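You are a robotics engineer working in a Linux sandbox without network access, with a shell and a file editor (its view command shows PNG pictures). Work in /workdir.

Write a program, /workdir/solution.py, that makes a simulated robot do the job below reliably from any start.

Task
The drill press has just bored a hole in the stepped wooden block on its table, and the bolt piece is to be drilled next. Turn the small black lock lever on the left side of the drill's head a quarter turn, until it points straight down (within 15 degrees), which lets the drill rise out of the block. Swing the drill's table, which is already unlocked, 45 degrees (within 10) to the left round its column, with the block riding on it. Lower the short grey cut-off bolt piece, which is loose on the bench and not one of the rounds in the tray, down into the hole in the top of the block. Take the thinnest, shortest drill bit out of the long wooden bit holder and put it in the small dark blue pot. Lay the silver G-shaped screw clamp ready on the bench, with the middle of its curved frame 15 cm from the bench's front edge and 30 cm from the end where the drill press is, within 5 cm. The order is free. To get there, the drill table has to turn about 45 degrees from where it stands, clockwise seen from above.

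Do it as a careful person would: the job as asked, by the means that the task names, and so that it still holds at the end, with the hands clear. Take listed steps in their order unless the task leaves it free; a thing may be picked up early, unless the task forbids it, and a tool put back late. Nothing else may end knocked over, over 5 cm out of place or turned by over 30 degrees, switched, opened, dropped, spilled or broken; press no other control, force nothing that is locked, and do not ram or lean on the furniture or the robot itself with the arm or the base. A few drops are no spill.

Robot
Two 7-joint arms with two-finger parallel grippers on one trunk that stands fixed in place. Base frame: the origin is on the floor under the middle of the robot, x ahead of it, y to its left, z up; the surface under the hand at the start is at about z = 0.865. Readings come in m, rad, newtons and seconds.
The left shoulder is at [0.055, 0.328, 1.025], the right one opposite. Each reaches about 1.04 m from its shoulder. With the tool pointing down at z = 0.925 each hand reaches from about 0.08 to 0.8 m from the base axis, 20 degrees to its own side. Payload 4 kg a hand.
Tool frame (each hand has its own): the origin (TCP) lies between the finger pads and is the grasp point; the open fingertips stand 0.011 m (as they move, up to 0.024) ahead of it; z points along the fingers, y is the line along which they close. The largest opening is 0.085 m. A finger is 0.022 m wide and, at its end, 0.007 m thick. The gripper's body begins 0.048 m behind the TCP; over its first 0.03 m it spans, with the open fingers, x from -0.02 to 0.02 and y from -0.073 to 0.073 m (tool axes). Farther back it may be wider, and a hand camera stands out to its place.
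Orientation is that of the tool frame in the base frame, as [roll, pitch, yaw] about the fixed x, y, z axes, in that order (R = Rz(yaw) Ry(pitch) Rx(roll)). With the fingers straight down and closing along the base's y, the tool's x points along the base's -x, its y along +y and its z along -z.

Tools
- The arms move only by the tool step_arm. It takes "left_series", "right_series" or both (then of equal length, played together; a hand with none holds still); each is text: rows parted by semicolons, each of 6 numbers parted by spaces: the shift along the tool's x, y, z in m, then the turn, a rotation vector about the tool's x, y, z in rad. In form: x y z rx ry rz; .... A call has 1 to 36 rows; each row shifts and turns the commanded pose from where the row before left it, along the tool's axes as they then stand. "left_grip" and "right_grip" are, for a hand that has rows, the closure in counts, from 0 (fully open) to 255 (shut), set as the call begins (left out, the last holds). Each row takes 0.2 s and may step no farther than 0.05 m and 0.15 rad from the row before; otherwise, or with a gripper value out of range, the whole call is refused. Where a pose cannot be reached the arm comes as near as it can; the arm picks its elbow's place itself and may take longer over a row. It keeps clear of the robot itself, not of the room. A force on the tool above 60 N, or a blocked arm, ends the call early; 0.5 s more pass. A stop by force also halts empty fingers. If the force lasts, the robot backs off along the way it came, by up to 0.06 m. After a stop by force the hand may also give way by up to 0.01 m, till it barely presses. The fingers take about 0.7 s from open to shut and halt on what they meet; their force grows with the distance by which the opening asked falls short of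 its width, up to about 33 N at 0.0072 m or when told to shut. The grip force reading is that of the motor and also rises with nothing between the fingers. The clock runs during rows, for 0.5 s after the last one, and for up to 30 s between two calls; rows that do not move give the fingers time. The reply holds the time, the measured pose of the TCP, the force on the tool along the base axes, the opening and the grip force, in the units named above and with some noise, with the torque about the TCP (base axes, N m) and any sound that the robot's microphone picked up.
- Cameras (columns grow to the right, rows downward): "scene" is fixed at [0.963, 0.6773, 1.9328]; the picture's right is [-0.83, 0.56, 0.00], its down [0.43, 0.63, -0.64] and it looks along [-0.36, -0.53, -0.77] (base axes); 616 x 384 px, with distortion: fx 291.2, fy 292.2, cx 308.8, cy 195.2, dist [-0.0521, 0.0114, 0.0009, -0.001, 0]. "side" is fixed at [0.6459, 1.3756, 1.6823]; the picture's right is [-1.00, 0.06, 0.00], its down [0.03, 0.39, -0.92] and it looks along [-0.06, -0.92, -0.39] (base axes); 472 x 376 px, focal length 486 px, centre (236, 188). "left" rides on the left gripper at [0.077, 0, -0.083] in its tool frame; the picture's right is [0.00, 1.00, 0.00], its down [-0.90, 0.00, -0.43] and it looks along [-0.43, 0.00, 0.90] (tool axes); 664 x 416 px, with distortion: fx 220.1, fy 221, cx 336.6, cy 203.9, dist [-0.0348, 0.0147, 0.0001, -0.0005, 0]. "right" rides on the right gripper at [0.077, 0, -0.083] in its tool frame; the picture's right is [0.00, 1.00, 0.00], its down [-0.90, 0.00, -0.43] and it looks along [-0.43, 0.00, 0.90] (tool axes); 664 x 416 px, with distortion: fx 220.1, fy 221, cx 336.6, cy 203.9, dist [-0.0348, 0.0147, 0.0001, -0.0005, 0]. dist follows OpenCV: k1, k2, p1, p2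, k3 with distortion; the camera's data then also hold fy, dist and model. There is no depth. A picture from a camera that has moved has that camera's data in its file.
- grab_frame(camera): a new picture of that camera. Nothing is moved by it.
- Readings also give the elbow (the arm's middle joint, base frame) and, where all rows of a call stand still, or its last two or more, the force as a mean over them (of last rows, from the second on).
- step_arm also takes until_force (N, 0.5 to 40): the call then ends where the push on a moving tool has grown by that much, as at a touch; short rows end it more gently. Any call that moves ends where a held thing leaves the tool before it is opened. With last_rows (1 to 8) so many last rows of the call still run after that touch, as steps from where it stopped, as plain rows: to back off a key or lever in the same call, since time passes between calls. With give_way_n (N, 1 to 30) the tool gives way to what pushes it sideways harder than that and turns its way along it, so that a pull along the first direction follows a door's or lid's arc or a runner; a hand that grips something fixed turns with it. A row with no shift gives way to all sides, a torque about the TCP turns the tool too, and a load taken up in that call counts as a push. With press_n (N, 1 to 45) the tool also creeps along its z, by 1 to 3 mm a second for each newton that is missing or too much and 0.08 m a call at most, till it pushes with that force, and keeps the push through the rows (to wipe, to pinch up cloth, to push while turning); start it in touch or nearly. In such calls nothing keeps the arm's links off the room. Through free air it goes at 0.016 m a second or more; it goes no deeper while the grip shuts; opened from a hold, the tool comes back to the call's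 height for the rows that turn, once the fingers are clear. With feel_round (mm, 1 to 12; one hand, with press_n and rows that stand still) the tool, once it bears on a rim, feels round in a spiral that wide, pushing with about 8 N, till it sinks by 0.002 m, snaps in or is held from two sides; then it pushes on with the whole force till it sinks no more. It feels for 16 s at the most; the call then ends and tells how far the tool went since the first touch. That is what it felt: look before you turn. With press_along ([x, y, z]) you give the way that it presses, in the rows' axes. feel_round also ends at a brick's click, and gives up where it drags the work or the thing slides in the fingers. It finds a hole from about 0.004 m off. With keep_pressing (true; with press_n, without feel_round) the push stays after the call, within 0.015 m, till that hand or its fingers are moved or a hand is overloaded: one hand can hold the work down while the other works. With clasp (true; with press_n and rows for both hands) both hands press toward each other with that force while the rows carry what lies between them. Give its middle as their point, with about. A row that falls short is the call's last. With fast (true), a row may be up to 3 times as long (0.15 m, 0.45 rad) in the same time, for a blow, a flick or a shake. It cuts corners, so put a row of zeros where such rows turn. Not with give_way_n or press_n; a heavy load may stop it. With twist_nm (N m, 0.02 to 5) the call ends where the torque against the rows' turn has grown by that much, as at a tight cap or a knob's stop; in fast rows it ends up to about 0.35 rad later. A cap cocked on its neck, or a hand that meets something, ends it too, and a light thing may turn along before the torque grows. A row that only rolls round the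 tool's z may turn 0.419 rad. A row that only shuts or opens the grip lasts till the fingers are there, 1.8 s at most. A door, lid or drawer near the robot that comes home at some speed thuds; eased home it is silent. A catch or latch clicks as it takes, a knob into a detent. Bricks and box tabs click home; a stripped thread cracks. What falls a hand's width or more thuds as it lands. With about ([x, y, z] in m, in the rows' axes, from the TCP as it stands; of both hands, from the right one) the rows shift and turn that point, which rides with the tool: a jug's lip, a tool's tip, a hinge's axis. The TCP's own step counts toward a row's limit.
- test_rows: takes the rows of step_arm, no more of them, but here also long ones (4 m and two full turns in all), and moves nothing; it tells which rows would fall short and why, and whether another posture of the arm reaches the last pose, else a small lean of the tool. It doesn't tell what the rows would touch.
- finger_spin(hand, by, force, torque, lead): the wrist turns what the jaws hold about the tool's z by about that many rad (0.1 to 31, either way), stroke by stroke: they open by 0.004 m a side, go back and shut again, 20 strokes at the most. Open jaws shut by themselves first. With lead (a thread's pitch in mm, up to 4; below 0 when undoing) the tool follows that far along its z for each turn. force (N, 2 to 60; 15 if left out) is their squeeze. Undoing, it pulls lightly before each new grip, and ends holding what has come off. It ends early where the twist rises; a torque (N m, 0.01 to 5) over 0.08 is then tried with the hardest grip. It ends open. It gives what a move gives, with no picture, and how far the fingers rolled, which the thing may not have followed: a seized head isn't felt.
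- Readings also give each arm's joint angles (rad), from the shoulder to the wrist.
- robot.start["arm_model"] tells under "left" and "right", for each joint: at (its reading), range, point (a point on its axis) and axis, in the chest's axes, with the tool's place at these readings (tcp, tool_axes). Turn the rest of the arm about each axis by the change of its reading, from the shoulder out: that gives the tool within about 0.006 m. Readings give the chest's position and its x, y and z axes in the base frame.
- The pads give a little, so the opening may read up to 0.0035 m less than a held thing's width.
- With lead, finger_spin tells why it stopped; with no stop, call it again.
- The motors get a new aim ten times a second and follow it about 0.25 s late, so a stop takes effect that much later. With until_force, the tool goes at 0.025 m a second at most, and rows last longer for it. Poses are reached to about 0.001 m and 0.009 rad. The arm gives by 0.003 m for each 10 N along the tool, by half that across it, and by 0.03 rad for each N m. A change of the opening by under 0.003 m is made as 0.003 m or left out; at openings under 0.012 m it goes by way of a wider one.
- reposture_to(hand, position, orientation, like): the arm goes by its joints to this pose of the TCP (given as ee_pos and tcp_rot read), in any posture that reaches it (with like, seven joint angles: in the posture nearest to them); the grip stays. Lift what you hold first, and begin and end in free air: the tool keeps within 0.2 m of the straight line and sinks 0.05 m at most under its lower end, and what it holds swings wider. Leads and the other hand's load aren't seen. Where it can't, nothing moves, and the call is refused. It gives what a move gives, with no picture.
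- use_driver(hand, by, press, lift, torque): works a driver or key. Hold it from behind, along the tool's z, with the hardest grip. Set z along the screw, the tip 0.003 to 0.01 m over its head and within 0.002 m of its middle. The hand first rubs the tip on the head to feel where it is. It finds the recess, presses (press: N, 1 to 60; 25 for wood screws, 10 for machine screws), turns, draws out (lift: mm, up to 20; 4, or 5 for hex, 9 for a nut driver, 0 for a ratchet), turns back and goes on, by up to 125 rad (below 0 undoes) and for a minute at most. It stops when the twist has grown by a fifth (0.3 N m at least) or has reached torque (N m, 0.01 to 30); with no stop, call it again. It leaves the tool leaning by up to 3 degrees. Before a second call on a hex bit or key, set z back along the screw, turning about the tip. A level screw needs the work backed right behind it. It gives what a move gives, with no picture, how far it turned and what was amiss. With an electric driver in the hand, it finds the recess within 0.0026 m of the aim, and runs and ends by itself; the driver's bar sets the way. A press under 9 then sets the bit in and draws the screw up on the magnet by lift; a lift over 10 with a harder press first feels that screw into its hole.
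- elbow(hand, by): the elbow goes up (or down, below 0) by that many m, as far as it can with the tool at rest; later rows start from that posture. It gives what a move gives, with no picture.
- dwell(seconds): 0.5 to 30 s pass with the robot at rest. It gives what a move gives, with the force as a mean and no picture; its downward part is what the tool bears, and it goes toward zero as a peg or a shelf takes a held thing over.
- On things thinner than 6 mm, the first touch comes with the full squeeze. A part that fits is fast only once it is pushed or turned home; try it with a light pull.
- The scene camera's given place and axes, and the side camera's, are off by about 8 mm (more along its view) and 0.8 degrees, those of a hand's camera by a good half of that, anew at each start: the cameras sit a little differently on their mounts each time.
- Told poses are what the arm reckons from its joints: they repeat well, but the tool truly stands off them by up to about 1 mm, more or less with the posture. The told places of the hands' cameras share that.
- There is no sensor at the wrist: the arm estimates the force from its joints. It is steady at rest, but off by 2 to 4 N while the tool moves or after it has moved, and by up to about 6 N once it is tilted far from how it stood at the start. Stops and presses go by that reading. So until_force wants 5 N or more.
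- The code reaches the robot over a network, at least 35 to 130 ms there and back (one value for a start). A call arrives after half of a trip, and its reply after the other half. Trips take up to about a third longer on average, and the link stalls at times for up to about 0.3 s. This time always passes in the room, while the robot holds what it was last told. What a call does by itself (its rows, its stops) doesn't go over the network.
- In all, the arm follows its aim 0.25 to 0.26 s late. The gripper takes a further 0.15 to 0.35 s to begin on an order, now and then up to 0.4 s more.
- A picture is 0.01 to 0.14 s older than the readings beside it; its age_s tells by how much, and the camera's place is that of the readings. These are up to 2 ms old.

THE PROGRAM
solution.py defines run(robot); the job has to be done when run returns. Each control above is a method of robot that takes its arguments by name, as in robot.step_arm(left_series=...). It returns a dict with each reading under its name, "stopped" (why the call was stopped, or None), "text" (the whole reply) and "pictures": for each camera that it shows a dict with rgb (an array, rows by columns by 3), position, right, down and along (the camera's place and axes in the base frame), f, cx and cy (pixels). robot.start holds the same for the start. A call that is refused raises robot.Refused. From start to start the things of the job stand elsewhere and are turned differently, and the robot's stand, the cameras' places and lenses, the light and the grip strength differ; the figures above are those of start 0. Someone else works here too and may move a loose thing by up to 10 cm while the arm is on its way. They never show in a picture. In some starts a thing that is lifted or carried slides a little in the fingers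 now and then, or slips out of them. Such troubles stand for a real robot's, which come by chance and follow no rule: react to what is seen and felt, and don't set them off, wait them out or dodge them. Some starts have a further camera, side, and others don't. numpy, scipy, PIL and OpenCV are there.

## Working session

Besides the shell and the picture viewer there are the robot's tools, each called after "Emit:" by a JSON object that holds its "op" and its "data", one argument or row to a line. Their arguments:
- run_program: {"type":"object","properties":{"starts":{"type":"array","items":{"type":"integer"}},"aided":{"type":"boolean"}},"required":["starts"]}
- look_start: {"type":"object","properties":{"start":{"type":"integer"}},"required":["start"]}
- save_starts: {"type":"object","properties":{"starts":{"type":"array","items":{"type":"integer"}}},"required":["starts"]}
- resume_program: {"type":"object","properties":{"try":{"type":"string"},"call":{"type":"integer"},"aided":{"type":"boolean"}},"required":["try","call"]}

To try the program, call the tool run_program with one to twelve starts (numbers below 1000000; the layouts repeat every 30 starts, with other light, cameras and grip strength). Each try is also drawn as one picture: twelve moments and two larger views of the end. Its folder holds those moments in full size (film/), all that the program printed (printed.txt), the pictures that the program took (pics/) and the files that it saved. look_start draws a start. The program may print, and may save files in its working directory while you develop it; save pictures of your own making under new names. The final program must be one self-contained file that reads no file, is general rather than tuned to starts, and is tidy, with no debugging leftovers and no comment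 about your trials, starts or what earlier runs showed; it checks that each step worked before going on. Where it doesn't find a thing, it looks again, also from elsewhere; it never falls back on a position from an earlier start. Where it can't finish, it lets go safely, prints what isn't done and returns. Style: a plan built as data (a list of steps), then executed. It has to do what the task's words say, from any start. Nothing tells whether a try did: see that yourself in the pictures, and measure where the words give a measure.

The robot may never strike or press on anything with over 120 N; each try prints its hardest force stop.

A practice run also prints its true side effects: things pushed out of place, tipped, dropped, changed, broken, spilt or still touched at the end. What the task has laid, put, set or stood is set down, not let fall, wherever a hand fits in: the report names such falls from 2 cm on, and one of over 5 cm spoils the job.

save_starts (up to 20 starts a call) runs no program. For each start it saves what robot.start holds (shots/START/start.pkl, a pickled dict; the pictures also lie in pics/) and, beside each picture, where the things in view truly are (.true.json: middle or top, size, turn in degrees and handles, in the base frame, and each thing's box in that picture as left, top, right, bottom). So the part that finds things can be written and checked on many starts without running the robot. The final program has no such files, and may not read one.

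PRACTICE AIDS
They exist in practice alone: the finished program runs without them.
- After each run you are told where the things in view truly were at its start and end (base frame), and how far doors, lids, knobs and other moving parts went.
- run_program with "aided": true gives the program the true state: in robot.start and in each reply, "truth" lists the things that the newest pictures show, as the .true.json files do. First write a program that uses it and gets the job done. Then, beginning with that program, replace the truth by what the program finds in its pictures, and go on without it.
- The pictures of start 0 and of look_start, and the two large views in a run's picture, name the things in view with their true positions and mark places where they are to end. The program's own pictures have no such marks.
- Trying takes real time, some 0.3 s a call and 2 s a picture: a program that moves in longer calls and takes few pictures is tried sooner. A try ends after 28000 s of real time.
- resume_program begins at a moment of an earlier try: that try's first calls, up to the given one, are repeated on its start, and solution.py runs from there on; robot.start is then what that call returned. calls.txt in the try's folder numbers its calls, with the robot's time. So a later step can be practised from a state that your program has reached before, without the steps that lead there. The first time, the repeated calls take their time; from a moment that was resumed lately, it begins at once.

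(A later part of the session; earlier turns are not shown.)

```bash
cd /workdir && ls && cmp solution.py old/final_064.py && wc -l p?_*.py && cat build.sh && cat driver.py && cat drops.json
```

```text
__pycache__
build.sh
chk.py
dev.py
driver.py
drops.json
dv.py
e1.py
ed.py
ends_069.png
exp1.py
exp10.py
exp11.py
exp2.py
exp3.py
exp4.py
exp5.py
exp6.py
exp7.py
exp8.py
exp9.py
fake.py
holes.pkl
keep
kin.py
lg.sh
mont.py
old
p0_head.py
p1_arm.py
p2_cell.py
p3_cam.py
p4_fit.py
p5_things.py
p6_scene.py
p7_job.py
p8_plan.py
picks.pkl
pics
rep.py
runs
rv.py
sh.py
shots
solution.py
start0
t1.py
t10.py
t11.py
t12.py
t13.py
t14.py
t15.py
t16.py
t17.py
t18.py
t19.py
t2.py
t20.py
t21.py
t22.py
t23.py
t24.py
t25.py
t26.py
t27.py
t28.py
t28b.py
t29.py
t3.py
t30.py
t31.py
t32.py
t33.py
t34.py
t35.py
t36.py
t37.py
t38.py
t39.py
t4.py
t40.py
t41.py
t42.py
t43.py
t44.py
t45.py
t46.py
t47.py
t48.py
t49.py
t5.py
t50.py
t51.py
t52.py
t53.py
t54.py
t55.py
t56.py
t6.py
t7.py
t8.py
t9.py
tr.py
un.py
v
v.png
vf.py
zoom.py
   206 p0_head.py
   439 p1_arm.py
    74 p2_cell.py
   222 p3_cam.py
   186 p4_fit.py
   197 p5_things.py
   340 p6_scene.py
   366 p7_job.py
    54 p8_plan.py
  2084 total
#!/bin/sh
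cd /workdir && cat p0_head.py p1_arm.py p2_cell.py p3_cam.py p4_fit.py p5_things.py p6_scene.py p7_job.py p8_plan.py > solution.py
import sys,os; sys.path.insert(0,'/workdir')
import dev
def run(robot):
    dev.TRACK[0]=False
    dev.run(robot)
[]
```

```bash
cd /workdir && cat p7_*.py p8_*.py
```

```text
# ---------------------------------------------------------------- the job

TABLE_TURN = 45.0
CLAMP_GOAL = (0.15, 0.30, 0.0)
CLAMP_MIDDLE = np.array([0.012, 0.0, 0.0])
APPROACH, LIFT = 0.07, 0.045
POTTING = Limits(0.017, ("pot", "bench", "clutter"))
LEVER_WIDTH, LEVER_OPENING = 0.0145, 0.0365

# The bolt fits its hole more closely than the arm can aim. So it is dipped in leaning, swept from side to side, and
# stood up while it draws the light block along by the hole's far wall. Each row tells where the lowest edge of its
# foot is from the hole's mouth (toward the lean, aside and up, in mm), and the lean in degrees. The first row lies
# on the block's top, where the height is felt.
HOOKING = ((12, 0, 0, 18), (11, 0, 2.5, 18), (1.5, 0, 2, 18), (1.5, 0, -2, 18), (2.5, 2, -2, 18), (4, -2, -2, 18),
           (5, 1, -2, 18), (6.5, 0, -2, 18), (10, 0, -2, 8), (12, 0, -2.3, 0), (12.5, 0, -3.5, -2), (12.5, 0, -9.5, 0))


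def grasp_poses(hold, frame):
    return [hold.pose(frame.to_base(foot), frame.yaw + azimuth, tilt) for foot, azimuth, tilt, _ in hold.grasps]


def setting(frames, hold):
    """The ways to set a held thing down at one of these frames, the first by preference, and their limits."""
    ways = [Way([raised(pose, LIFT), pose], 0.3 * k, frame)
            for k, frame in enumerate(frames) for pose in grasp_poses(hold, frame)]
    return ways, Limits(hold.width, (hold.name, "bench", "clutter", "holder"), hold)


class Job(Scene):
    """The steps of the job, and what tells that each of them is done."""

    def __init__(self, robot):
        super().__init__(robot)
        self.reachable_bolt = None
        self.misses = []

    # ------------------------------------------------------------ taking and setting down

    def taking(self, hold, margin=0.004, onward=()):
        """The ways to take a thing from where it is, and their limits. Ways like one that has missed cost more."""
        frame, ways = self.at[hold.name], []
        for k, pose in enumerate(grasp_poses(hold, frame)):
            before = backed(pose, APPROACH)
            missed = sum(norm(before[0] - place) < 0.017 for place in self.misses)
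            ways.append(Way([before, pose, raised(pose, LIFT)], hold.cost + hold.grasps[k][3] + 2 * missed, k))
        under = [name for name, solid in self.ledges() if solid.distance(frame.origin) < 0.002]
        return ways, Limits(hold.opening, (hold.name, "bench", "clutter", *under), margin=margin, onward=onward)

    def best_hold(self, name, later, margin=0.004):
        """The arm and the hold that suit best both the taking of a thing and its later move, or None."""
        holds = HOLDS[name][self.at[name].fallen]
        return self.cell.cheapest({hold: [self.taking(hold, margin), later(hold)] for hold in holds})

    def pick(self, name, later):
        """Take a loose thing in a posture that suits its later move, and lift it; give the arm that holds it."""
        self.know(name)
        arm, hold = self.best_hold(name, later) or (None, None)
        if not arm:
            self.unsure.add(name)
            raise NoWay(f"neither arm finds a clear way to the {name}")
        self.cell.use(arm).grip(hold.opening)
        onward = [pose for _, way, _ in arm.rank(*later(hold))[:1]
                  for pose in (arm.detours(way.poses[0])[3], *way.poses)]
        way = arm.reach(*self.taking(hold, onward=onward))
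        if not self.is_still_there(name, arm):
            raise Trouble(f"the {name} is no longer where it was seen")
        if name not in self.before:
            self.note_handling(name)
        lies = self.at[name].fallen
        short = arm.feel(grasp_poses(hold, self.at[name])[way.note], 9)
        there = short < (0.007 if lies else 0.004) and self.is_still_there(name, arm)
        if there and lies:  # only fingertips that touch the ground get under the middle of a lying rod
            arm.feel(raised((arm.place, arm.axes), -0.005), 6, 0.001)
        seen_foot = (self.at[name].to_base(hold.grasps[way.note][0]) - arm.place) @ arm.axes
        self.unsure.add(name)
        if not (there and 0.6 * hold.width < arm.grip(0) + 0.001 < 1.2 * hold.width + 0.002):
            self.misses.append(way.poses[0][0])
            arm.grip(hold.opening)
            arm.glide(way.poses[0], pace=0.015, contact=True)
            raise Trouble(f"the {name} did not come between the fingers")
        del self.cell.room[name]
        self.note_handling(name)
        arm.hold = replace(hold, foot=hold.foot + np.clip(seen_foot - hold.foot, -0.003, 0.003) * [1, 0, 1])
        arm.shift(LIFT * UP, pace=0.006)
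        return arm

    def let_go(self, arm, *way_out):
        """Open the fingers, and take them off the thing through these poses, or else upward."""
        hold, arm.hold = arm.hold, None
        arm.grip(hold.width + 0.014)
        arm.glide(*way_out or [raised((arm.place, arm.axes), LIFT)], pace=0.015, contact=True)

    def set_down(self, arm, frames):
        """Set what an arm holds down at one of these frames."""
        name = arm.hold.name
        way = arm.reach(*setting(frames, arm.hold))
        if arm.feel(raised(way.poses[1], 0.006), 9) < 0.003:
            arm.feel(raised(way.poses[1], -0.001), 9, 0.001)
        self.note(name, way.note)
        self.note_handling(name)
        self.let_go(arm)

    def spots_for(self, name):
        """Bare places for a thing, in easy reach before the drill."""
        drill = self.at["drill"]
        near = drill.origin + (0.6 if name == "bit" else 0.33) * heading(drill.yaw + (125 if name == "bit" else 150))
        spots = [replace(self.at[name], origin=spot) for spot in self.bare_spots(near)[:4]]
        if not spots:
            raise Trouble(f"there is no bare spot for the {name}")
        return spots

    def bring_nearer(self, name):
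        spots = self.spots_for(name)
        self.set_down(self.pick(name, partial(setting, spots)), spots)

    def recover(self):
        """After trouble: set down what a hand still holds, and note where a thing has slipped out."""
        for arm in self.cell.arms.values():
            name = arm.hold and arm.hold.name
            with suppress(Trouble):
                if name and not arm.has_slipped:
                    self.set_down(arm, [self.at[name]] if name == "clamp" else self.spots_for(name))
            with suppress(Trouble):
                if arm.hold and not arm.has_slipped:
                    arm.feel(raised((arm.place, arm.axes), BENCH_HEIGHT - arm.foot[2]), 9)
            if arm.hold:
                self.note(name, Frame(self.ground_under(arm.foot), self.at[name].yaw, fallen=name != "clamp"))
                self.let_go(arm)

    def clear_hands(self):
        for arm in self.cell.arms.values():
            self.cell.park(arm)

    def hands_are_clear(self):
        return len(self.cell.parked) == len(HANDS)

    # ------------------------------------------------------------ the lock lever

    def lever_pose(self, angle, fingers, side):
        """The pose, with the fingers along this line, that holds the lever's handle at this angle below level."""
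        along = self.at["head"].moved(yaw=180, lean=90 + angle)
        closing = side * unit(np.cross(along.axes[:, 2], fingers))
        axes = np.stack([np.cross(closing, fingers), closing, fingers], 1)
        return backed((along.to_base((0, 0, 0.046)), axes), 0.012)

    def turning(self):
        """The ways to take the lever by its handle and turn it down, and their limits."""
        ways = []
        for slant, pitch, side in product((0, 12, 24, 36), (0, 12, -12), (1, -1)):
            grasp = aim(self.at["head"].yaw - 90 + slant, pitch)[:, 2], side
            poses = [self.lever_pose(angle, *grasp) for angle in np.linspace(self.lever_angle, 95, 5)]
            poses = [backed(poses[0], 0.06), *poses, backed(poses[-1], 0.05)]
            ways.append(Way(poses, (slant + abs(pitch)) / 25, grasp))
        return ways, Limits(LEVER_OPENING, ("lever",))

    def turn_lever(self):
        head = self.know("head")
        if self.lever_is_down():
            return
        arm = self.cell.choose(self.turning())
        arm.grip(LEVER_OPENING)
        way = arm.reach(*self.turning())
        self.unsure.add("head")
        lag = np.zeros(3)
        held = arm.feel(way.poses[1], 12) < 0.004 and abs(arm.grip(0) - LEVER_WIDTH) < 0.005
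        for _ in range(4 * held):
            x, _, z = head.to_local(arm.place + 0.012 * arm.axes[:, 2])
            self.lever_angle = np.degrees(np.arctan2(-z, -x))
            if self.lever_angle > 85:
                break
            poses = [self.lever_pose(angle, *way.note) for angle in np.linspace(self.lever_angle, 95, 8)[1:]]
            lag = lag + poses[-1][0] - arm.place if arm.glide(*poses, pace=0.012, contact=True) else np.zeros(3)
        arm.shift(-lag)
        arm.grip(LEVER_OPENING)
        self.note_head(head.moved(COLUMN_FROM_LEVER))
        arm.shift(-0.06 * arm.axes[:, 2])
        self.know("head")

    def lever_is_down(self):
        return self.is_known("head") and self.lever_angle >= 82 and self.drill_is_up

    # ------------------------------------------------------------ the table

    def pushing(self, goal):
        """The ways to push the table's edge round to this angle with shut fingers, and their limits."""
        start, drill = self.table_angle(), self.at["drill"]
        side, ways = (-1 if goal > start else 1), []
        for slant, follow, pitch in product((15, 0, 30, -15), (0.8, 0.4), (35, 50)):
            poses = []
            for angle in np.linspace(start + 5 * side, goal, 8):
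                axes = aim(drill.yaw - start - side * slant - follow * (angle - start), pitch)
                poses.append(backed((drill.moved(yaw=-angle).to_base((-0.198, 0.094 * side, 0.116)), axes), 0.016))
            ways.append(Way([backed(poses[0], APPROACH), *poses], abs(slant - 15) / 30 + (0.8 - follow), side))
        return ways, Limits(0, ("table",))

    def push_table(self, goal):
        self.know("table")
        if abs(self.table_angle() - goal) < 4:
            return
        arm = self.cell.choose(self.pushing(goal))
        arm.grip(0)
        way = arm.reach(*self.pushing(goal))
        self.unsure.add("table")
        if arm.feel(way.poses[1], 12) < 0.004:
            arm.glide(*way.poses[2:], pace=0.005, until_force=40, contact=True)
            nearest = np.argmin([norm(place - arm.place) for place, _ in way.poses[1:]])
            self.note_table(np.linspace(self.table_angle(), goal, len(way.poses) - 1)[nearest])
            arm.shift(0.012 * way.note * self.at["table"].axes[:, 1])
        arm.shift(-APPROACH * arm.axes[:, 2])
        self.know("table")

    def push_table_aside(self):
        """Uncover what is under the table: swing it, or if it is swung, swing it back."""
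        self.push_table(TABLE_TURN if self.table_angle() < TABLE_TURN / 2 else 0.0)

    def swing_table(self):
        self.push_table(TABLE_TURN)

    def table_is_swung(self):
        return self.is_known("table") and abs(self.table_angle() - TABLE_TURN) < 5

    # ------------------------------------------------------------ the bolt piece

    def hooking(self, hold, azimuth):
        """The poses of HOOKING for a hand with this hold and azimuth."""
        lean = Frame(self.at["block"].origin, azimuth + 180 * (hold.pitch > 30))
        side = np.round(heading(lean.yaw) @ heading(azimuth))
        by_edge = replace(hold, foot=hold.foot + side * BOLT_RADIUS * heading(0) @ aim(0, hold.pitch))
        return [by_edge.pose(lean.to_base(np.array(edge) / 1000), azimuth, side * tilt) for *edge, tilt in HOOKING]

    def inserting(self, hold):
        """The ways to lower the held bolt into the block's hole from where the hand sees that, and their limits."""
        ways = []
        for azimuth in range(0, 360, 15) if hold.can_stand else ():
            view = self.at["block"].origin + 0.052 * UP - 0.038 * heading(azimuth), aim(azimuth, 50)
            touch, *_, deepest = self.hooking(hold, azimuth)
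            ways.append(Way([view, touch, deepest], note=azimuth))
        return ways, Limits(0.025, ("block",), hold)

    def free_bolt(self):
        """See to it that the bolt can be taken to the hole with the table swung: move it, or what is in the way."""
        try:
            bolt = self.know("bolt")
        except Lost:
            self.push_table_aside()
            raise
        with self.table_imagined_at(TABLE_TURN):
            if self.bolt_is_in() or self.best_hold("bolt", self.inserting, 0.008):
                self.reachable_bolt = bolt
                return
        if not self.clamp_is_laid() and any(solid.distance(bolt.origin) < 0.04 for solid in self.solids("clamp")):
            self.note_handling("bolt")  # the clamp may knock it over
            return self.lay_clamp()
        if not is_on_table(bolt) and not self.best_hold("bolt", partial(setting, self.spots_for("bolt"))):
            self.push_table_aside()
        self.bring_nearer("bolt")

    def bolt_is_free(self):
        return self.bolt_is_in() or self.is_known("bolt") and self.at["bolt"] is self.reachable_bolt

    def hook_bolt(self, arm):
        """Try to lower the held bolt into the hole; True if its foot has sunk in."""
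        azimuth = arm.reach(*self.inserting(arm.hold)).note
        self.see_hole(arm.look())
        touch, *poses = self.hooking(arm.hold, azimuth)
        arm.glide(raised(touch, 0.006), pace=0.01)
        met_nothing = arm.glide(raised(touch, -0.014), pace=0.002, contact=True, until_force=6)
        if met_nothing or arm.place[2] > touch[0][2] + 0.005:
            raise Trouble("the bolt does not meet the block where it should")
        poses = [raised(pose, arm.place[2] - touch[0][2]) for pose in poses]
        arm.glide(*poses, pace=0.001, contact=True, until_force=12)
        self.note("block", replace(self.at["block"], origin=at_height(arm.foot, self.at["block"].origin[2])))
        return arm.place[2] - poses[-1][0][2] < 0.004

    def insert_bolt(self):
        arm, block = self.pick("bolt", self.inserting), self.at["block"]
        for _ in range(3):
            if self.hook_bolt(arm):
                arm.shift(at_height(block.origin - arm.foot, 0.001), pace=0.002, until_force=12)
                self.note("block", replace(block, origin=at_height(arm.foot, block.origin[2])))
                self.note("bolt", self.at["block"].moved((0, 0, -0.024)))
                self.let_go(arm)
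                return self.know("bolt")
            arm.shift(0.015 * UP, pace=0.005)
        raise Trouble("the bolt does not go into the hole")

    def bolt_is_in(self):
        return "bolt" in self.inside

    # ------------------------------------------------------------ the drill bit

    def release_way(self, arm, hold, azimuth):
        """The way, with about this azimuth, that brings the held bit deepest into the pot and leaves the hand room."""
        pot, balls = self.at["pot"].origin, hand_balls(POTTING.opening)
        fingers = corners((-0.011, 0.011), (-0.016, 0.016), (0.024, -0.02))
        solids = self.solids("holder", "wall", "clutter", "clamp")
        pitch, least_rise = (hold.pitch, 0.82) if hold.can_stand else (22, 0.2)

        def judge(changes):
            """Costs of turning the hand and of shifting the bit's foot from the pot's middle, and the hand's poses."""
            axes = turn(changes[:, :3]) @ aim(azimuth, pitch)
            foot, shank = changes[:, 3:] + POT_HEIGHT / 2 * UP, axes @ (UP @ aim(0, hold.pitch))
            place, depth = pot + foot - axes @ hold.foot, np.maximum(POT_HEIGHT - foot[:, 2:], 0)
            at_rim, middle = foot + depth * shank / shank[:, 2:], foot + BIT_LENGTH / 2 * shank
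            aside = np.maximum(norm(foot[:, :2]), norm(at_rim[:, :2]))
            centres, tips = (place[:, None] + local @ np.swapaxes(axes, 1, 2) for local in (balls[:, :3], fingers))
            gap = np.min([solid.distance(centres) - balls[:, 3] for solid in solids], (0, 2))
            slack = arm.chain.slack(place + (depth + 0.005) * UP, axes)
            height = foot[:, 2] - POT_FLOOR
            faults = np.c_[0.0055 - gap, aside - 0.017, norm(middle[:, :2]) - 0.017, 0.004 - slack, 0.007 - height,
                           (least_rise - shank[:, 2]) / 10, pot[2] + POT_HEIGHT + 0.003 - tips[..., 2].min(1)]
            own = np.interp(height, (0, 0.012, 0.034, 0.1), (0, 0.5, 7, 100)) + 40 * aside + norm(changes[:, :3])
            room = 60 * np.maximum(0.025 - gap, 0) + 40 * np.maximum(0.025 - slack, 0)
            return own + 5000 * np.maximum(faults, 0).sum(1), room, place, axes, depth

        best = climb(lambda changes: -sum(judge(changes)[:2]), (0.2, 0.2, 0.1, 0.008, 0.008, 0.015), 22, 200)[0]
        cost, _, place, axes, depth = (part[0] for part in judge(best[None]))
        above = place + (depth + 0.005) * UP, axes
        return Way([backed(raised(above, 0.025), 0.02), above, (place, axes)], cost)

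    def potting(self, hold):
        """The ways to lower the held bit into the pot, and their limits."""
        arm = min(self.cell.arms.values(), key=lambda arm: norm(arm.shoulder - self.at["bit"].origin))
        azimuth = bearing(self.at["pot"].origin - arm.shoulder)
        ways = [self.release_way(arm, hold, azimuth + aside) for aside in (-45, -22, 0, 22, 45)]
        return ways, replace(POTTING, hold=hold)

    def move_bit(self):
        self.know("pot")
        self.know("bit")
        if self.bit_is_in():
            return
        arm, doubted = self.pick("bit", self.potting), None
        for _ in range(4):
            pot = self.know("pot")
            before, above, inside = arm.reach(*self.potting(arm.hold)).poses
            arm.glide(above, pace=0.015)
            seen_twice = doubted and norm(pot.origin - doubted.origin) < 0.005
            if arm.feel(inside, 6) < 0.012 and (seen_twice or is_over_pot(arm.look(), pot)):
                self.let_go(arm, above, before)
                self.note("bit", Frame(pot.origin, fallen=True))
                return self.know("bit")
            arm.glide(above, before, pace=0.01, contact=True)
            self.unsure.add("pot")
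            doubted = pot
        raise Trouble("the bit does not go into the pot")

    def bit_is_in(self):
        return "bit" in self.inside

    # ------------------------------------------------------------ the clamp

    def clamp_goals(self):
        goal, yaw = self.at["bench"].to_base(CLAMP_GOAL), self.at["clamp"].yaw
        return [Frame(goal, yaw + aside).moved(-CLAMP_MIDDLE) for aside in both_ways(15, 35, 60)]

    def lay_clamp(self):
        self.know("clamp")
        if not self.clamp_is_laid():
            self.set_down(self.pick("clamp", partial(setting, self.clamp_goals())), self.clamp_goals())
            self.know("clamp")

    def clamp_is_laid(self):
        return self.is_known("clamp") and norm(self.at["clamp"].origin - self.clamp_goals()[0].origin) < 0.02


# ---------------------------------------------------------------- the plan

SEARCH_COST = 3  # the further tries that a step loses by a long search in vain


@dataclass(eq=False)
class Step:
    """What is to be done, how, what tells that it is done, which steps come first, and how often it may be tried."""
    name: str
    do: object
    is_done: object
    needs: tuple = ()
    tries: int = 4


def plan(job):
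    return [
        Step("find the bench", job.find_bench, lambda: "bench" in job.at, tries=2),
        Step("find the things", job.survey, lambda: "bolt" in job.at, ("find the bench",), 2),
        Step("turn the lock lever down", job.turn_lever, job.lever_is_down, ("find the things",)),
        Step("have the bolt within reach", job.free_bolt, job.bolt_is_free, ("turn the lock lever down",), 16),
        Step("swing the table", job.swing_table, job.table_is_swung, ("turn the lock lever down",), 8),
        Step("lower the bolt into the hole", job.insert_bolt, job.bolt_is_in, ("swing the table",), 9),
        Step("put the bit in the pot", job.move_bit, job.bit_is_in, ("find the things",), 10),
        Step("lay the clamp ready", job.lay_clamp, job.clamp_is_laid, ("find the things",), 8),
        Step("get the hands clear", job.clear_hands, job.hands_are_clear, ("find the bench",)),
    ]


def execute(steps, recover):
    """Keep doing the first step that is open and may be tried; give the names of those that stay open."""
    while True:
        undone = [step.name for step in steps if not step.is_done()]
        ready = [step for step in steps if step.name in undone and step.tries > 0 and not set(step.needs) & set(undone)]
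        if not ready:
            return undone
        step = ready[0]
        step.tries -= 1
        try:
            step.do()
        except Exception as trouble:
            print(f"{step.name}: {trouble}")
            if isinstance(trouble, Lost):
                step.tries -= SEARCH_COST
            with suppress(Exception):
                recover()


def run(robot):
    job = Job(robot)
    undone = execute(plan(job), job.recover)
    print(f"Not done: {'; '.join(undone)}." if undone else "The job is done.")
```

```bash
cd /workdir && cat p6_*.py
```

```text
# ---------------------------------------------------------------- looking

SURVEY = {  # for each hand: the place looked at in the bench's frame, distance, azimuth and pitch
    "left": (((0.42, 0.65, 0), 0.45, 0, 75), ((0.25, 0.45, 0), 0.33, -30, 85), ((0.62, 0.42, 0), 0.38, -20, 60),
             ((0.62, 0.70, 0), 0.36, 5, 60)),
    "right": (((0.28, 0.25, 0), 0.40, 15, 75), ((0.22, 0.42, 0), 0.33, 45, 80), ((0.47, 0.14, 0.05), 0.34, -35, 55))}
SWEEP = corners((0.15, 0.40, 0.65), (0.25, 0.50, 0.75), (0,))
STEEP, LOW = (68, 22), (48, 40)  # for a pair of close pictures: their pitch, and from how far to either side


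class Scene:
    """Where the things on the bench are, which of that is unsure, and the ways to see them."""

    def __init__(self, robot):
        self.cell = Cell(robot)
        self.at, self.unsure, self.inside = {}, set(), set()
        self.surveys, self.table_shots, self.before = [], [], {}
        self.lever_angle, self.drill_is_up = 0.0, False

    def note(self, name, frame):
        """Keep where a thing is, so that the arms stay clear of it."""
        self.at[name] = frame
        self.cell.room[name] = KINDS[name][1].solids(frame) if frame.fallen else SHAPES[name](frame)

    def note_handling(self, name):
        """Keep where a thing is as a hand works at it, and the pictures so far, which show what else lies about."""
        self.before[name] = self.at[name].origin, [shot for arm in self.cell.arms.values() for shot in arm.mount.shots]

    def solids(self, *names):
        return [solid for name in names for solid in self.cell.room.get(name, ())]

    def is_known(self, name):
        return name in self.at and name not in self.unsure

    def know(self, name):
        """Where a thing is; if that is unsure, it is looked for first."""
        if name in self.unsure:
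            getattr(self, f"see_{name}", partial(self.seek, name))()
            self.unsure.discard(name)
        return self.at[name]

    def find_bench(self):
        """Find the bench's corner by the drill, from where the hands stand or else from over the front edge."""
        shots = [arm.look() for arm in self.cell.arms.values()]
        for y in (None, -0.45, -0.2):
            if y:
                self.cell.room["bench"] = [Solid(Frame(np.zeros(3)), (0.2, -2, 0), (2, 2, BENCH_HEIGHT + 0.1)),
                                           Solid(Frame(np.zeros(3)), (0.5, -2, 0), (2, 2, 2))]
                shots.append(self.cell.arms["right"].observe(vantages(np.array([0.25, y, BENCH_HEIGHT]), 0.45, 90, 85)))
            surplus, bench = BENCH.candidates(shots, np.array([0.3, -0.4, BENCH_HEIGHT]), (0.2, 0.45), 1)[0]
            if surplus > 0:
                self.at["bench"], self.surveys = bench, shots
                self.cell.room.update(bench_room(bench), head=[Solid(bench, (0.32, -0.1, 0), (0.9, 0.25, 1))],
                                      holder=[Solid(bench, (0.6, 0.4, 0), (0.9, 1.0, 0.15))])
                return
        raise Trouble("the bench's corner is not to be seen")

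    def survey(self):
        """Look the bench over with both hands, and note the drill and the loose things roughly."""
        bench = self.at["bench"]
        for hand, views in SURVEY.items():
            arm = self.cell.use(self.cell.arms[hand])
            for target, *view in views:
                with suppress(NoWay):
                    self.surveys.append(arm.observe(vantages(bench.to_base(target), *view)))
        bench = self.at["bench"] = fit(self.surveys, bench, (0.005, 0.005, 0, 1), pattern=BENCH.pattern)[1]
        self.cell.room.update(bench_room(bench))
        surplus, drill = DRILL.candidates(self.surveys, bench.to_base((0.55, 0.15, 0)), (0.25, 0.2), 2, bench.yaw)[0]
        if surplus < 0:
            raise Trouble("the drill press is not to be seen")
        self.note("drill", drill)
        self.note("table", drill)
        self.note_head(drill)
        self.note_block_under_drill()
        for name in ("holder", "clamp", "pot", "bolt"):
            self.note(name, self.sightings(name, self.surveys, *self.whole_bench())[0][1])
        self.note("bit", self.at["holder"].moved((0, 0, BIT_FOOT)))
        self.unsure |= {"head", "bit", "clamp", "pot", "bolt"}

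    def whole_bench(self):
        half = np.array(BENCH_SIZE) / 2
        return self.at["bench"].to_base((*half, 0)), half

    def ledges(self):
        """The solids on top of which a thing may land instead of on the bench, with their names."""
        return [("drill", self.cell.room["drill"][0]), ("table", self.cell.room["table"][0]),
                *(("block", solid) for solid in self.cell.room["block"])]

    def ground_under(self, point):
        tops = [solid.top for _, solid in self.ledges() if solid.distance(at_height(point, solid.top)) < 1e-6]
        return at_height(point, max([BENCH_HEIGHT] + [top for top in tops if top < point[2] + 0.015]))

    def doubt(self, name, frame):
        """How much speaks against a sighting: it is on no surface or in another thing, something was there
        before this fell, or this would have landed upright."""
        place = frame.origin
        others = self.solids("drill", "block", *({"holder", "clamp", "pot"} - self.unsure - {name}) & set(self.at))
        floats = norm(self.ground_under(place) - place) > 0.001
        if floats or any(solid.distance(place + 0.005 * UP) < 0.001 for solid in others):
            return 1.0
        kind = KINDS[name][frame.fallen]
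        taken_from, shots = self.before.get(name, (place, ()))
        if not isinstance(kind, SmallRod) or norm(place - taken_from) < 0.03:
            return 0.0
        return max(presence(shots, *kind.solids(frame)) - 0.15, 0) + 0.1 * (self.at[name].fallen and not frame.fallen)

    def sightings(self, name, shots, middle, reach):
        """Where a loose thing may be, the likeliest first, each with how sure that is."""
        kinds = [kind for kind in KINDS[name] if kind.pattern and (name in self.before or not kind.fallen)]
        areas = [(at_height(middle, BENCH_HEIGHT), reach)]
        if len(KINDS[name]) > 1 and name in self.before:
            areas += [(at_height(solid.middle, solid.top), 0.14) for _, solid in self.ledges()
                      if solid.distance(at_height(middle, solid.top)) < np.max(reach)]
        per_metre = 0 if name in ("holder", "clamp") else 40  # small things have many lookalikes
        found = [pair for kind, (place, span) in product(kinds, areas)
                 for pair in kind.candidates(shots, place, span, 2 + int(per_metre * np.max(span)))]
        return best_first((surplus - self.doubt(name, frame), frame) for surplus, frame in found)

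    def views_of(self, target, distance=0.27, pitch=68, aside=22):
        """Two close pictures of a place, from the side of the nearer shoulder."""
        shoulder = min((arm.shoulder for arm in self.cell.arms.values()), key=lambda point: norm(point - target))
        azimuth = bearing(target - shoulder)
        return self.cell.observe(*(vantages(target, distance, azimuth + side * aside, pitch) for side in (1, -1)))

    def suggestions(self, name, leads):
        """Places to look for a loose thing, each with the pairs of pictures to take: where it last was, what old and
        new pictures of the whole bench suggest, and for a fallen thing the best of the leads met on the way."""
        last, followed = self.at[name], []
        yield last.origin, STEEP
        yield at_height(last.origin, BENCH_HEIGHT), LOW
        for fresh in (False, True):
            if fresh:
                spots = self.at["bench"].to_base(SWEEP)
                self.surveys = self.cell.observe(*(vantages(spot, 0.3, 0, 70) for spot in spots))
            if fresh or name not in self.before:
                for _, frame in self.sightings(name, self.surveys, *self.whole_bench())[:3 + 2 * last.fallen]:
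                    yield frame.origin, STEEP
            for surplus, frame in best_first(leads) if last.fallen else ():
                is_new = all(norm(frame.origin - place) > 0.03 for place in followed)
                if is_new and surplus > -0.25 and not is_on_table(frame) and len(followed) < 2 + 3 * fresh:
                    followed.append(frame.origin)
                    yield frame.origin, STEEP, LOW

    def seek(self, name):
        """Find a loose thing in close pictures that are aimed at it; give those.

        Chance likenesses don't hold from many sides, so in more than two pictures a poorer match will do.
        """
        leads = []
        for place, *pairs in self.suggestions(name, leads):
            with suppress(NoWay):
                for _ in range(3):
                    shots = [shot for pair in pairs for shot in self.views_of(place + 0.02 * UP, 0.27, *pair)]
                    for reach, least in ((0.02, 0.05), (0.17, 0.0)):
                        found = self.sightings(name, shots, place, reach)
                        surplus, frame = found[0]
                        aimed = norm((frame.origin - place)[:2]) < 0.04
                        if aimed and surplus > least - 0.1 * len(shots[2:]):
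                            self.note(name, frame)
                            return shots
                        leads += found
                    if aimed or surplus < -0.08:
                        break
                    place = frame.origin
        raise Lost(f"the {name} is not to be seen")

    def is_still_there(self, name, arm):
        """Whether the hand that has come to a thing sees it in its place; notes what it sees."""
        if is_on_table(self.at[name]):
            return True
        frame = KINDS[name][self.at[name].fallen].recheck(arm.look(), self.at[name])
        if frame:
            self.note(name, frame)
        else:
            self.unsure.add(name)
        return bool(frame)

    def bare_spots(self, near):
        """Places where the bench is bare and clear of the drill's table, the nearest first."""
        spots = lattice(near - 0.3, near + 0.3, 0.03, BENCH_HEIGHT).reshape(-1, 3)
        around = spots[:, None] + np.vstack([circle(0.015, 0, 6), circle(0.04, 0)])
        good = evidence(self.surveys, "wood", around).mean(1) > 0.85
        good &= self.at["bench"].to_local(spots)[:, :2].min(1) > 0.12
        for solid in self.solids("drill", "wall", "holder", "pot", "clamp"):
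            good &= solid.distance(spots) > 0.07
        good &= norm((spots - self.at["drill"].origin)[:, :2]) > 0.3
        return sorted(spots[good], key=lambda spot: norm(spot - near))

    # ------------------------------------------------------------ the drill press

    def note_head(self, frame):
        """Note the head and its lever by a frame at the column's foot that is turned like the head."""
        self.note("head", frame.moved(-COLUMN_FROM_LEVER))
        self.cell.room["lever"] = lock_lever(self.at["head"], self.lever_angle)

    def note_block_under_drill(self):
        quill = self.at["head"].to_base(QUILL_FROM_LEVER)
        self.note("block", Frame(at_height(quill, BENCH_HEIGHT + BLOCK_TOP), self.at["table"].yaw))

    def see_head(self):
        """Measure the head's place, the lever's angle and the chuck's height."""
        head = self.at["head"]
        shots = self.cell.observe(*(vantages(head.to_base((0, -0.01, -0.02)), distance, head.yaw + azimuth, pitch, 0.5)
                                    for distance, azimuth, pitch in ((0.26, -52, 14), (0.22, -80, 22))))
        heads = [self.at["drill"].moved(yaw=yaw).moved(-COLUMN_FROM_LEVER) for yaw in range(-15, 16)]
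        head = max(heads, key=lambda frame: sharpness(shots, drill_head(frame)))
        score, head = fit(shots, head, (0.002, 0.003, 0.001, 1), drill_head(head))
        if score < 0.35:
            raise Trouble("the drill's head is not to be made out")
        screens = drill_head(head)
        self.lever_angle = max(range(-20, 101, 2), key=lambda angle: sharpness(shots, lock_lever(head, angle), screens))
        self.note_head(head.moved(COLUMN_FROM_LEVER))
        self.drill_is_up = collar_height(shots[0], head) > -0.07
        if not self.drill_is_up:
            self.note_block_under_drill()

    def table_angle(self):
        return self.at["drill"].yaw - self.at["table"].yaw

    def note_table(self, angle):
        """Note the table at this angle, with the block riding on it."""
        old, new, riding = self.at["table"], self.at["drill"].moved(yaw=-angle), self.at["block"]
        self.note("block", new.moved(old.to_local(riding.origin), riding.yaw - old.yaw))
        self.note("table", new)

    @contextmanager
    def table_imagined_at(self, angle):
        true_angle = self.table_angle()
        self.note_table(angle)
        try:
            yield
        finally:
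            self.note_table(true_angle)

    def see_table(self):
        """Measure the table's angle and the place of the block on it; give the pictures."""
        azimuth = self.at["table"].yaw / 2 - 30
        shots = self.cell.observe(*(vantages(self.at["block"].origin, distance, azimuth + aside, pitch, 0.6)
                                    for distance, aside, pitch in ((0.24, 10, 50), (0.17, -10, 72))))
        drill, screens = self.at["drill"], self.solids("head")
        self.note_table(max(range(-6, 66), key=lambda a: sharpness(shots, drill_table(drill.moved(yaw=-a)), screens)))
        frame = self.at["block"]
        for spread in (0.008, 0.002):
            score, frame = fit(shots, frame, (spread, spread, 0, 400 * spread), block(frame), screens=screens)
        if score < 0.35:
            raise Trouble("the block is not to be made out on the table")
        self.note("block", frame)
        if "table" in self.unsure:
            self.table_shots = shots
        return shots

    # ------------------------------------------------------------ the bolt piece and the drill bit

    def see_hole(self, shot):
        """Measure the block's place by its hole, in a close picture from above."""
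        self.note("block", fit([shot], self.at["block"], (0.006, 0.006, 0, 2), block(self.at["block"]), HOLE)[1])

    def finds_on_table(self, name):
        """Whether a thing has fallen on the drill's table; it shows there only by comparison with earlier pictures."""
        arms = {arm.mount: arm for arm in self.cell.arms.values()}
        with suppress(NoWay, cv2.error):
            shots = [Retake(self.cell.use(arms[old.mount]).observe([Way([old.tool])]), old) for old in self.table_shots]
            for surplus, frame in self.sightings(name, shots, self.at["block"].origin, 0.02)[:1]:
                if surplus > -0.25:
                    self.note(name, frame)
                    return True
        return False

    def see_bolt(self):
        """Find the bolt; once it has left the fingers, it may be in the hole or on the drill's table."""
        distance = norm((self.at["bolt"].origin - self.at["block"].origin)[:2]) if "bolt" in self.before else np.inf
        if distance < 0.04 and shows_bolt(self.see_table(), self.at["block"]):
            self.inside.add("bolt")
        elif not (distance < 0.25 and self.table_shots and self.finds_on_table("bolt")):
            self.seek("bolt")

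    def see_holder(self):
        """Measure the holder, and tell its thin end from the other by the bits that stand in it; give the pictures."""
        shots = self.views_of(self.at["holder"].to_base((0, -0.136, 0.04)), 0.26, 48)
        frame = self.sightings("holder", shots, self.at["holder"].to_base((0, -0.136, 0)), 0.2)[0][1]
        fits = [fit(shots, end, (0.003, 0.003, 0, 1), holder(end)) for end in (frame, frame.moved((0, -0.272, 0), 180))]
        score, frame = max(fits, key=lambda pair: pair[0])
        if score < 0.22:
            raise Trouble("the bit holder is not to be made out")
        self.note("holder", frame)
        return shots

    def see_bit(self):
        """Find the thinnest bit: in the pot if it was let go near that, else in the holder or lying about."""
        if self.at["bit"].fallen and norm(self.at["bit"].origin - self.at["pot"].origin) < 0.08:
            shots, pot = self.seek("pot"), self.at["pot"]
            if shows_bit(shots, pot) or shows_bit(self.views_of(pot.origin, 0.22, 80, 50), pot):
                return self.inside.add("bit")
        shots = self.see_holder()
        slot = self.at["holder"].moved((0, 0, BIT_FOOT))
        if sharpness(shots, BIT.solids(slot)[:1]) > 0.14:
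            self.note("bit", slot)
        else:
            self.seek("bit")


def is_on_table(frame):
    return frame.origin[2] > BENCH_HEIGHT + 0.1


def collar_height(shot, head):
    """Height of the chuck's black collar over the lever's pivot."""
    axis = head.to_base(QUILL_FROM_LEVER)
    heights = np.arange(-0.115, -0.045, 0.001)
    face = 0.02 * heading(bearing(shot.place - axis) + np.linspace(-45, 45, 9))
    light = np.median(shot.sample(shot.light, axis + heights[:, None, None] * UP + face)[0], 1)
    return float(heights[ndimage.uniform_filter1d(light, 15).argmin()])


def shows_bolt(shots, block):
    """Whether the bolt's shiny top fills the block's hole, and nothing stands up from there or lies beside it."""
    top, above = block.to_base(disc(0.003, 0.002, 0.001)), block.to_base(disc(0.002, 0.016, 0.001))
    around = block.to_base(np.stack([circle(radius, 0.002, 36) for radius in (0.010, 0.012, 0.014, 0.016)]))
    shine = [shot.sample(shot.steel, top)[0].mean() + np.ptp(shot.sample(shot.light, top)[0]) / 2 for shot in shots]
    stray = [max(shot.sample(shot.odd, above)[0].mean(), shot.sample(shot.odd, around)[0].mean(0).max())
             for shot in shots]
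    return np.mean(shine) > 1.1 and min(stray) < 0.6


def shows_bit(shots, pot):
    """Whether a thin dark streak lies over that part of the pot's floor which shows through its mouth."""
    floor = pot.to_base(disc(0.019, POT_FLOOR, 0.0007))
    for shot in shots:
        dark, seen = shot.sample(shot.dark_lines, floor)
        seen &= norm((shot.on_level(shot.project(floor), pot.origin[2] + POT_HEIGHT) - pot.origin)[:, :2]) < 0.02
        if np.sort(dark * seen)[-20:].mean() > 0.4:
            return True
    return False


def is_over_pot(shot, pot):
    """Whether no bench shows, between or beside the fingers, where the pot's mouth should be."""
    return shot.sample(shot.wood, pot.to_base(disc(0.019, POT_HEIGHT, 0.0007)))[0].mean() < 0.025
```

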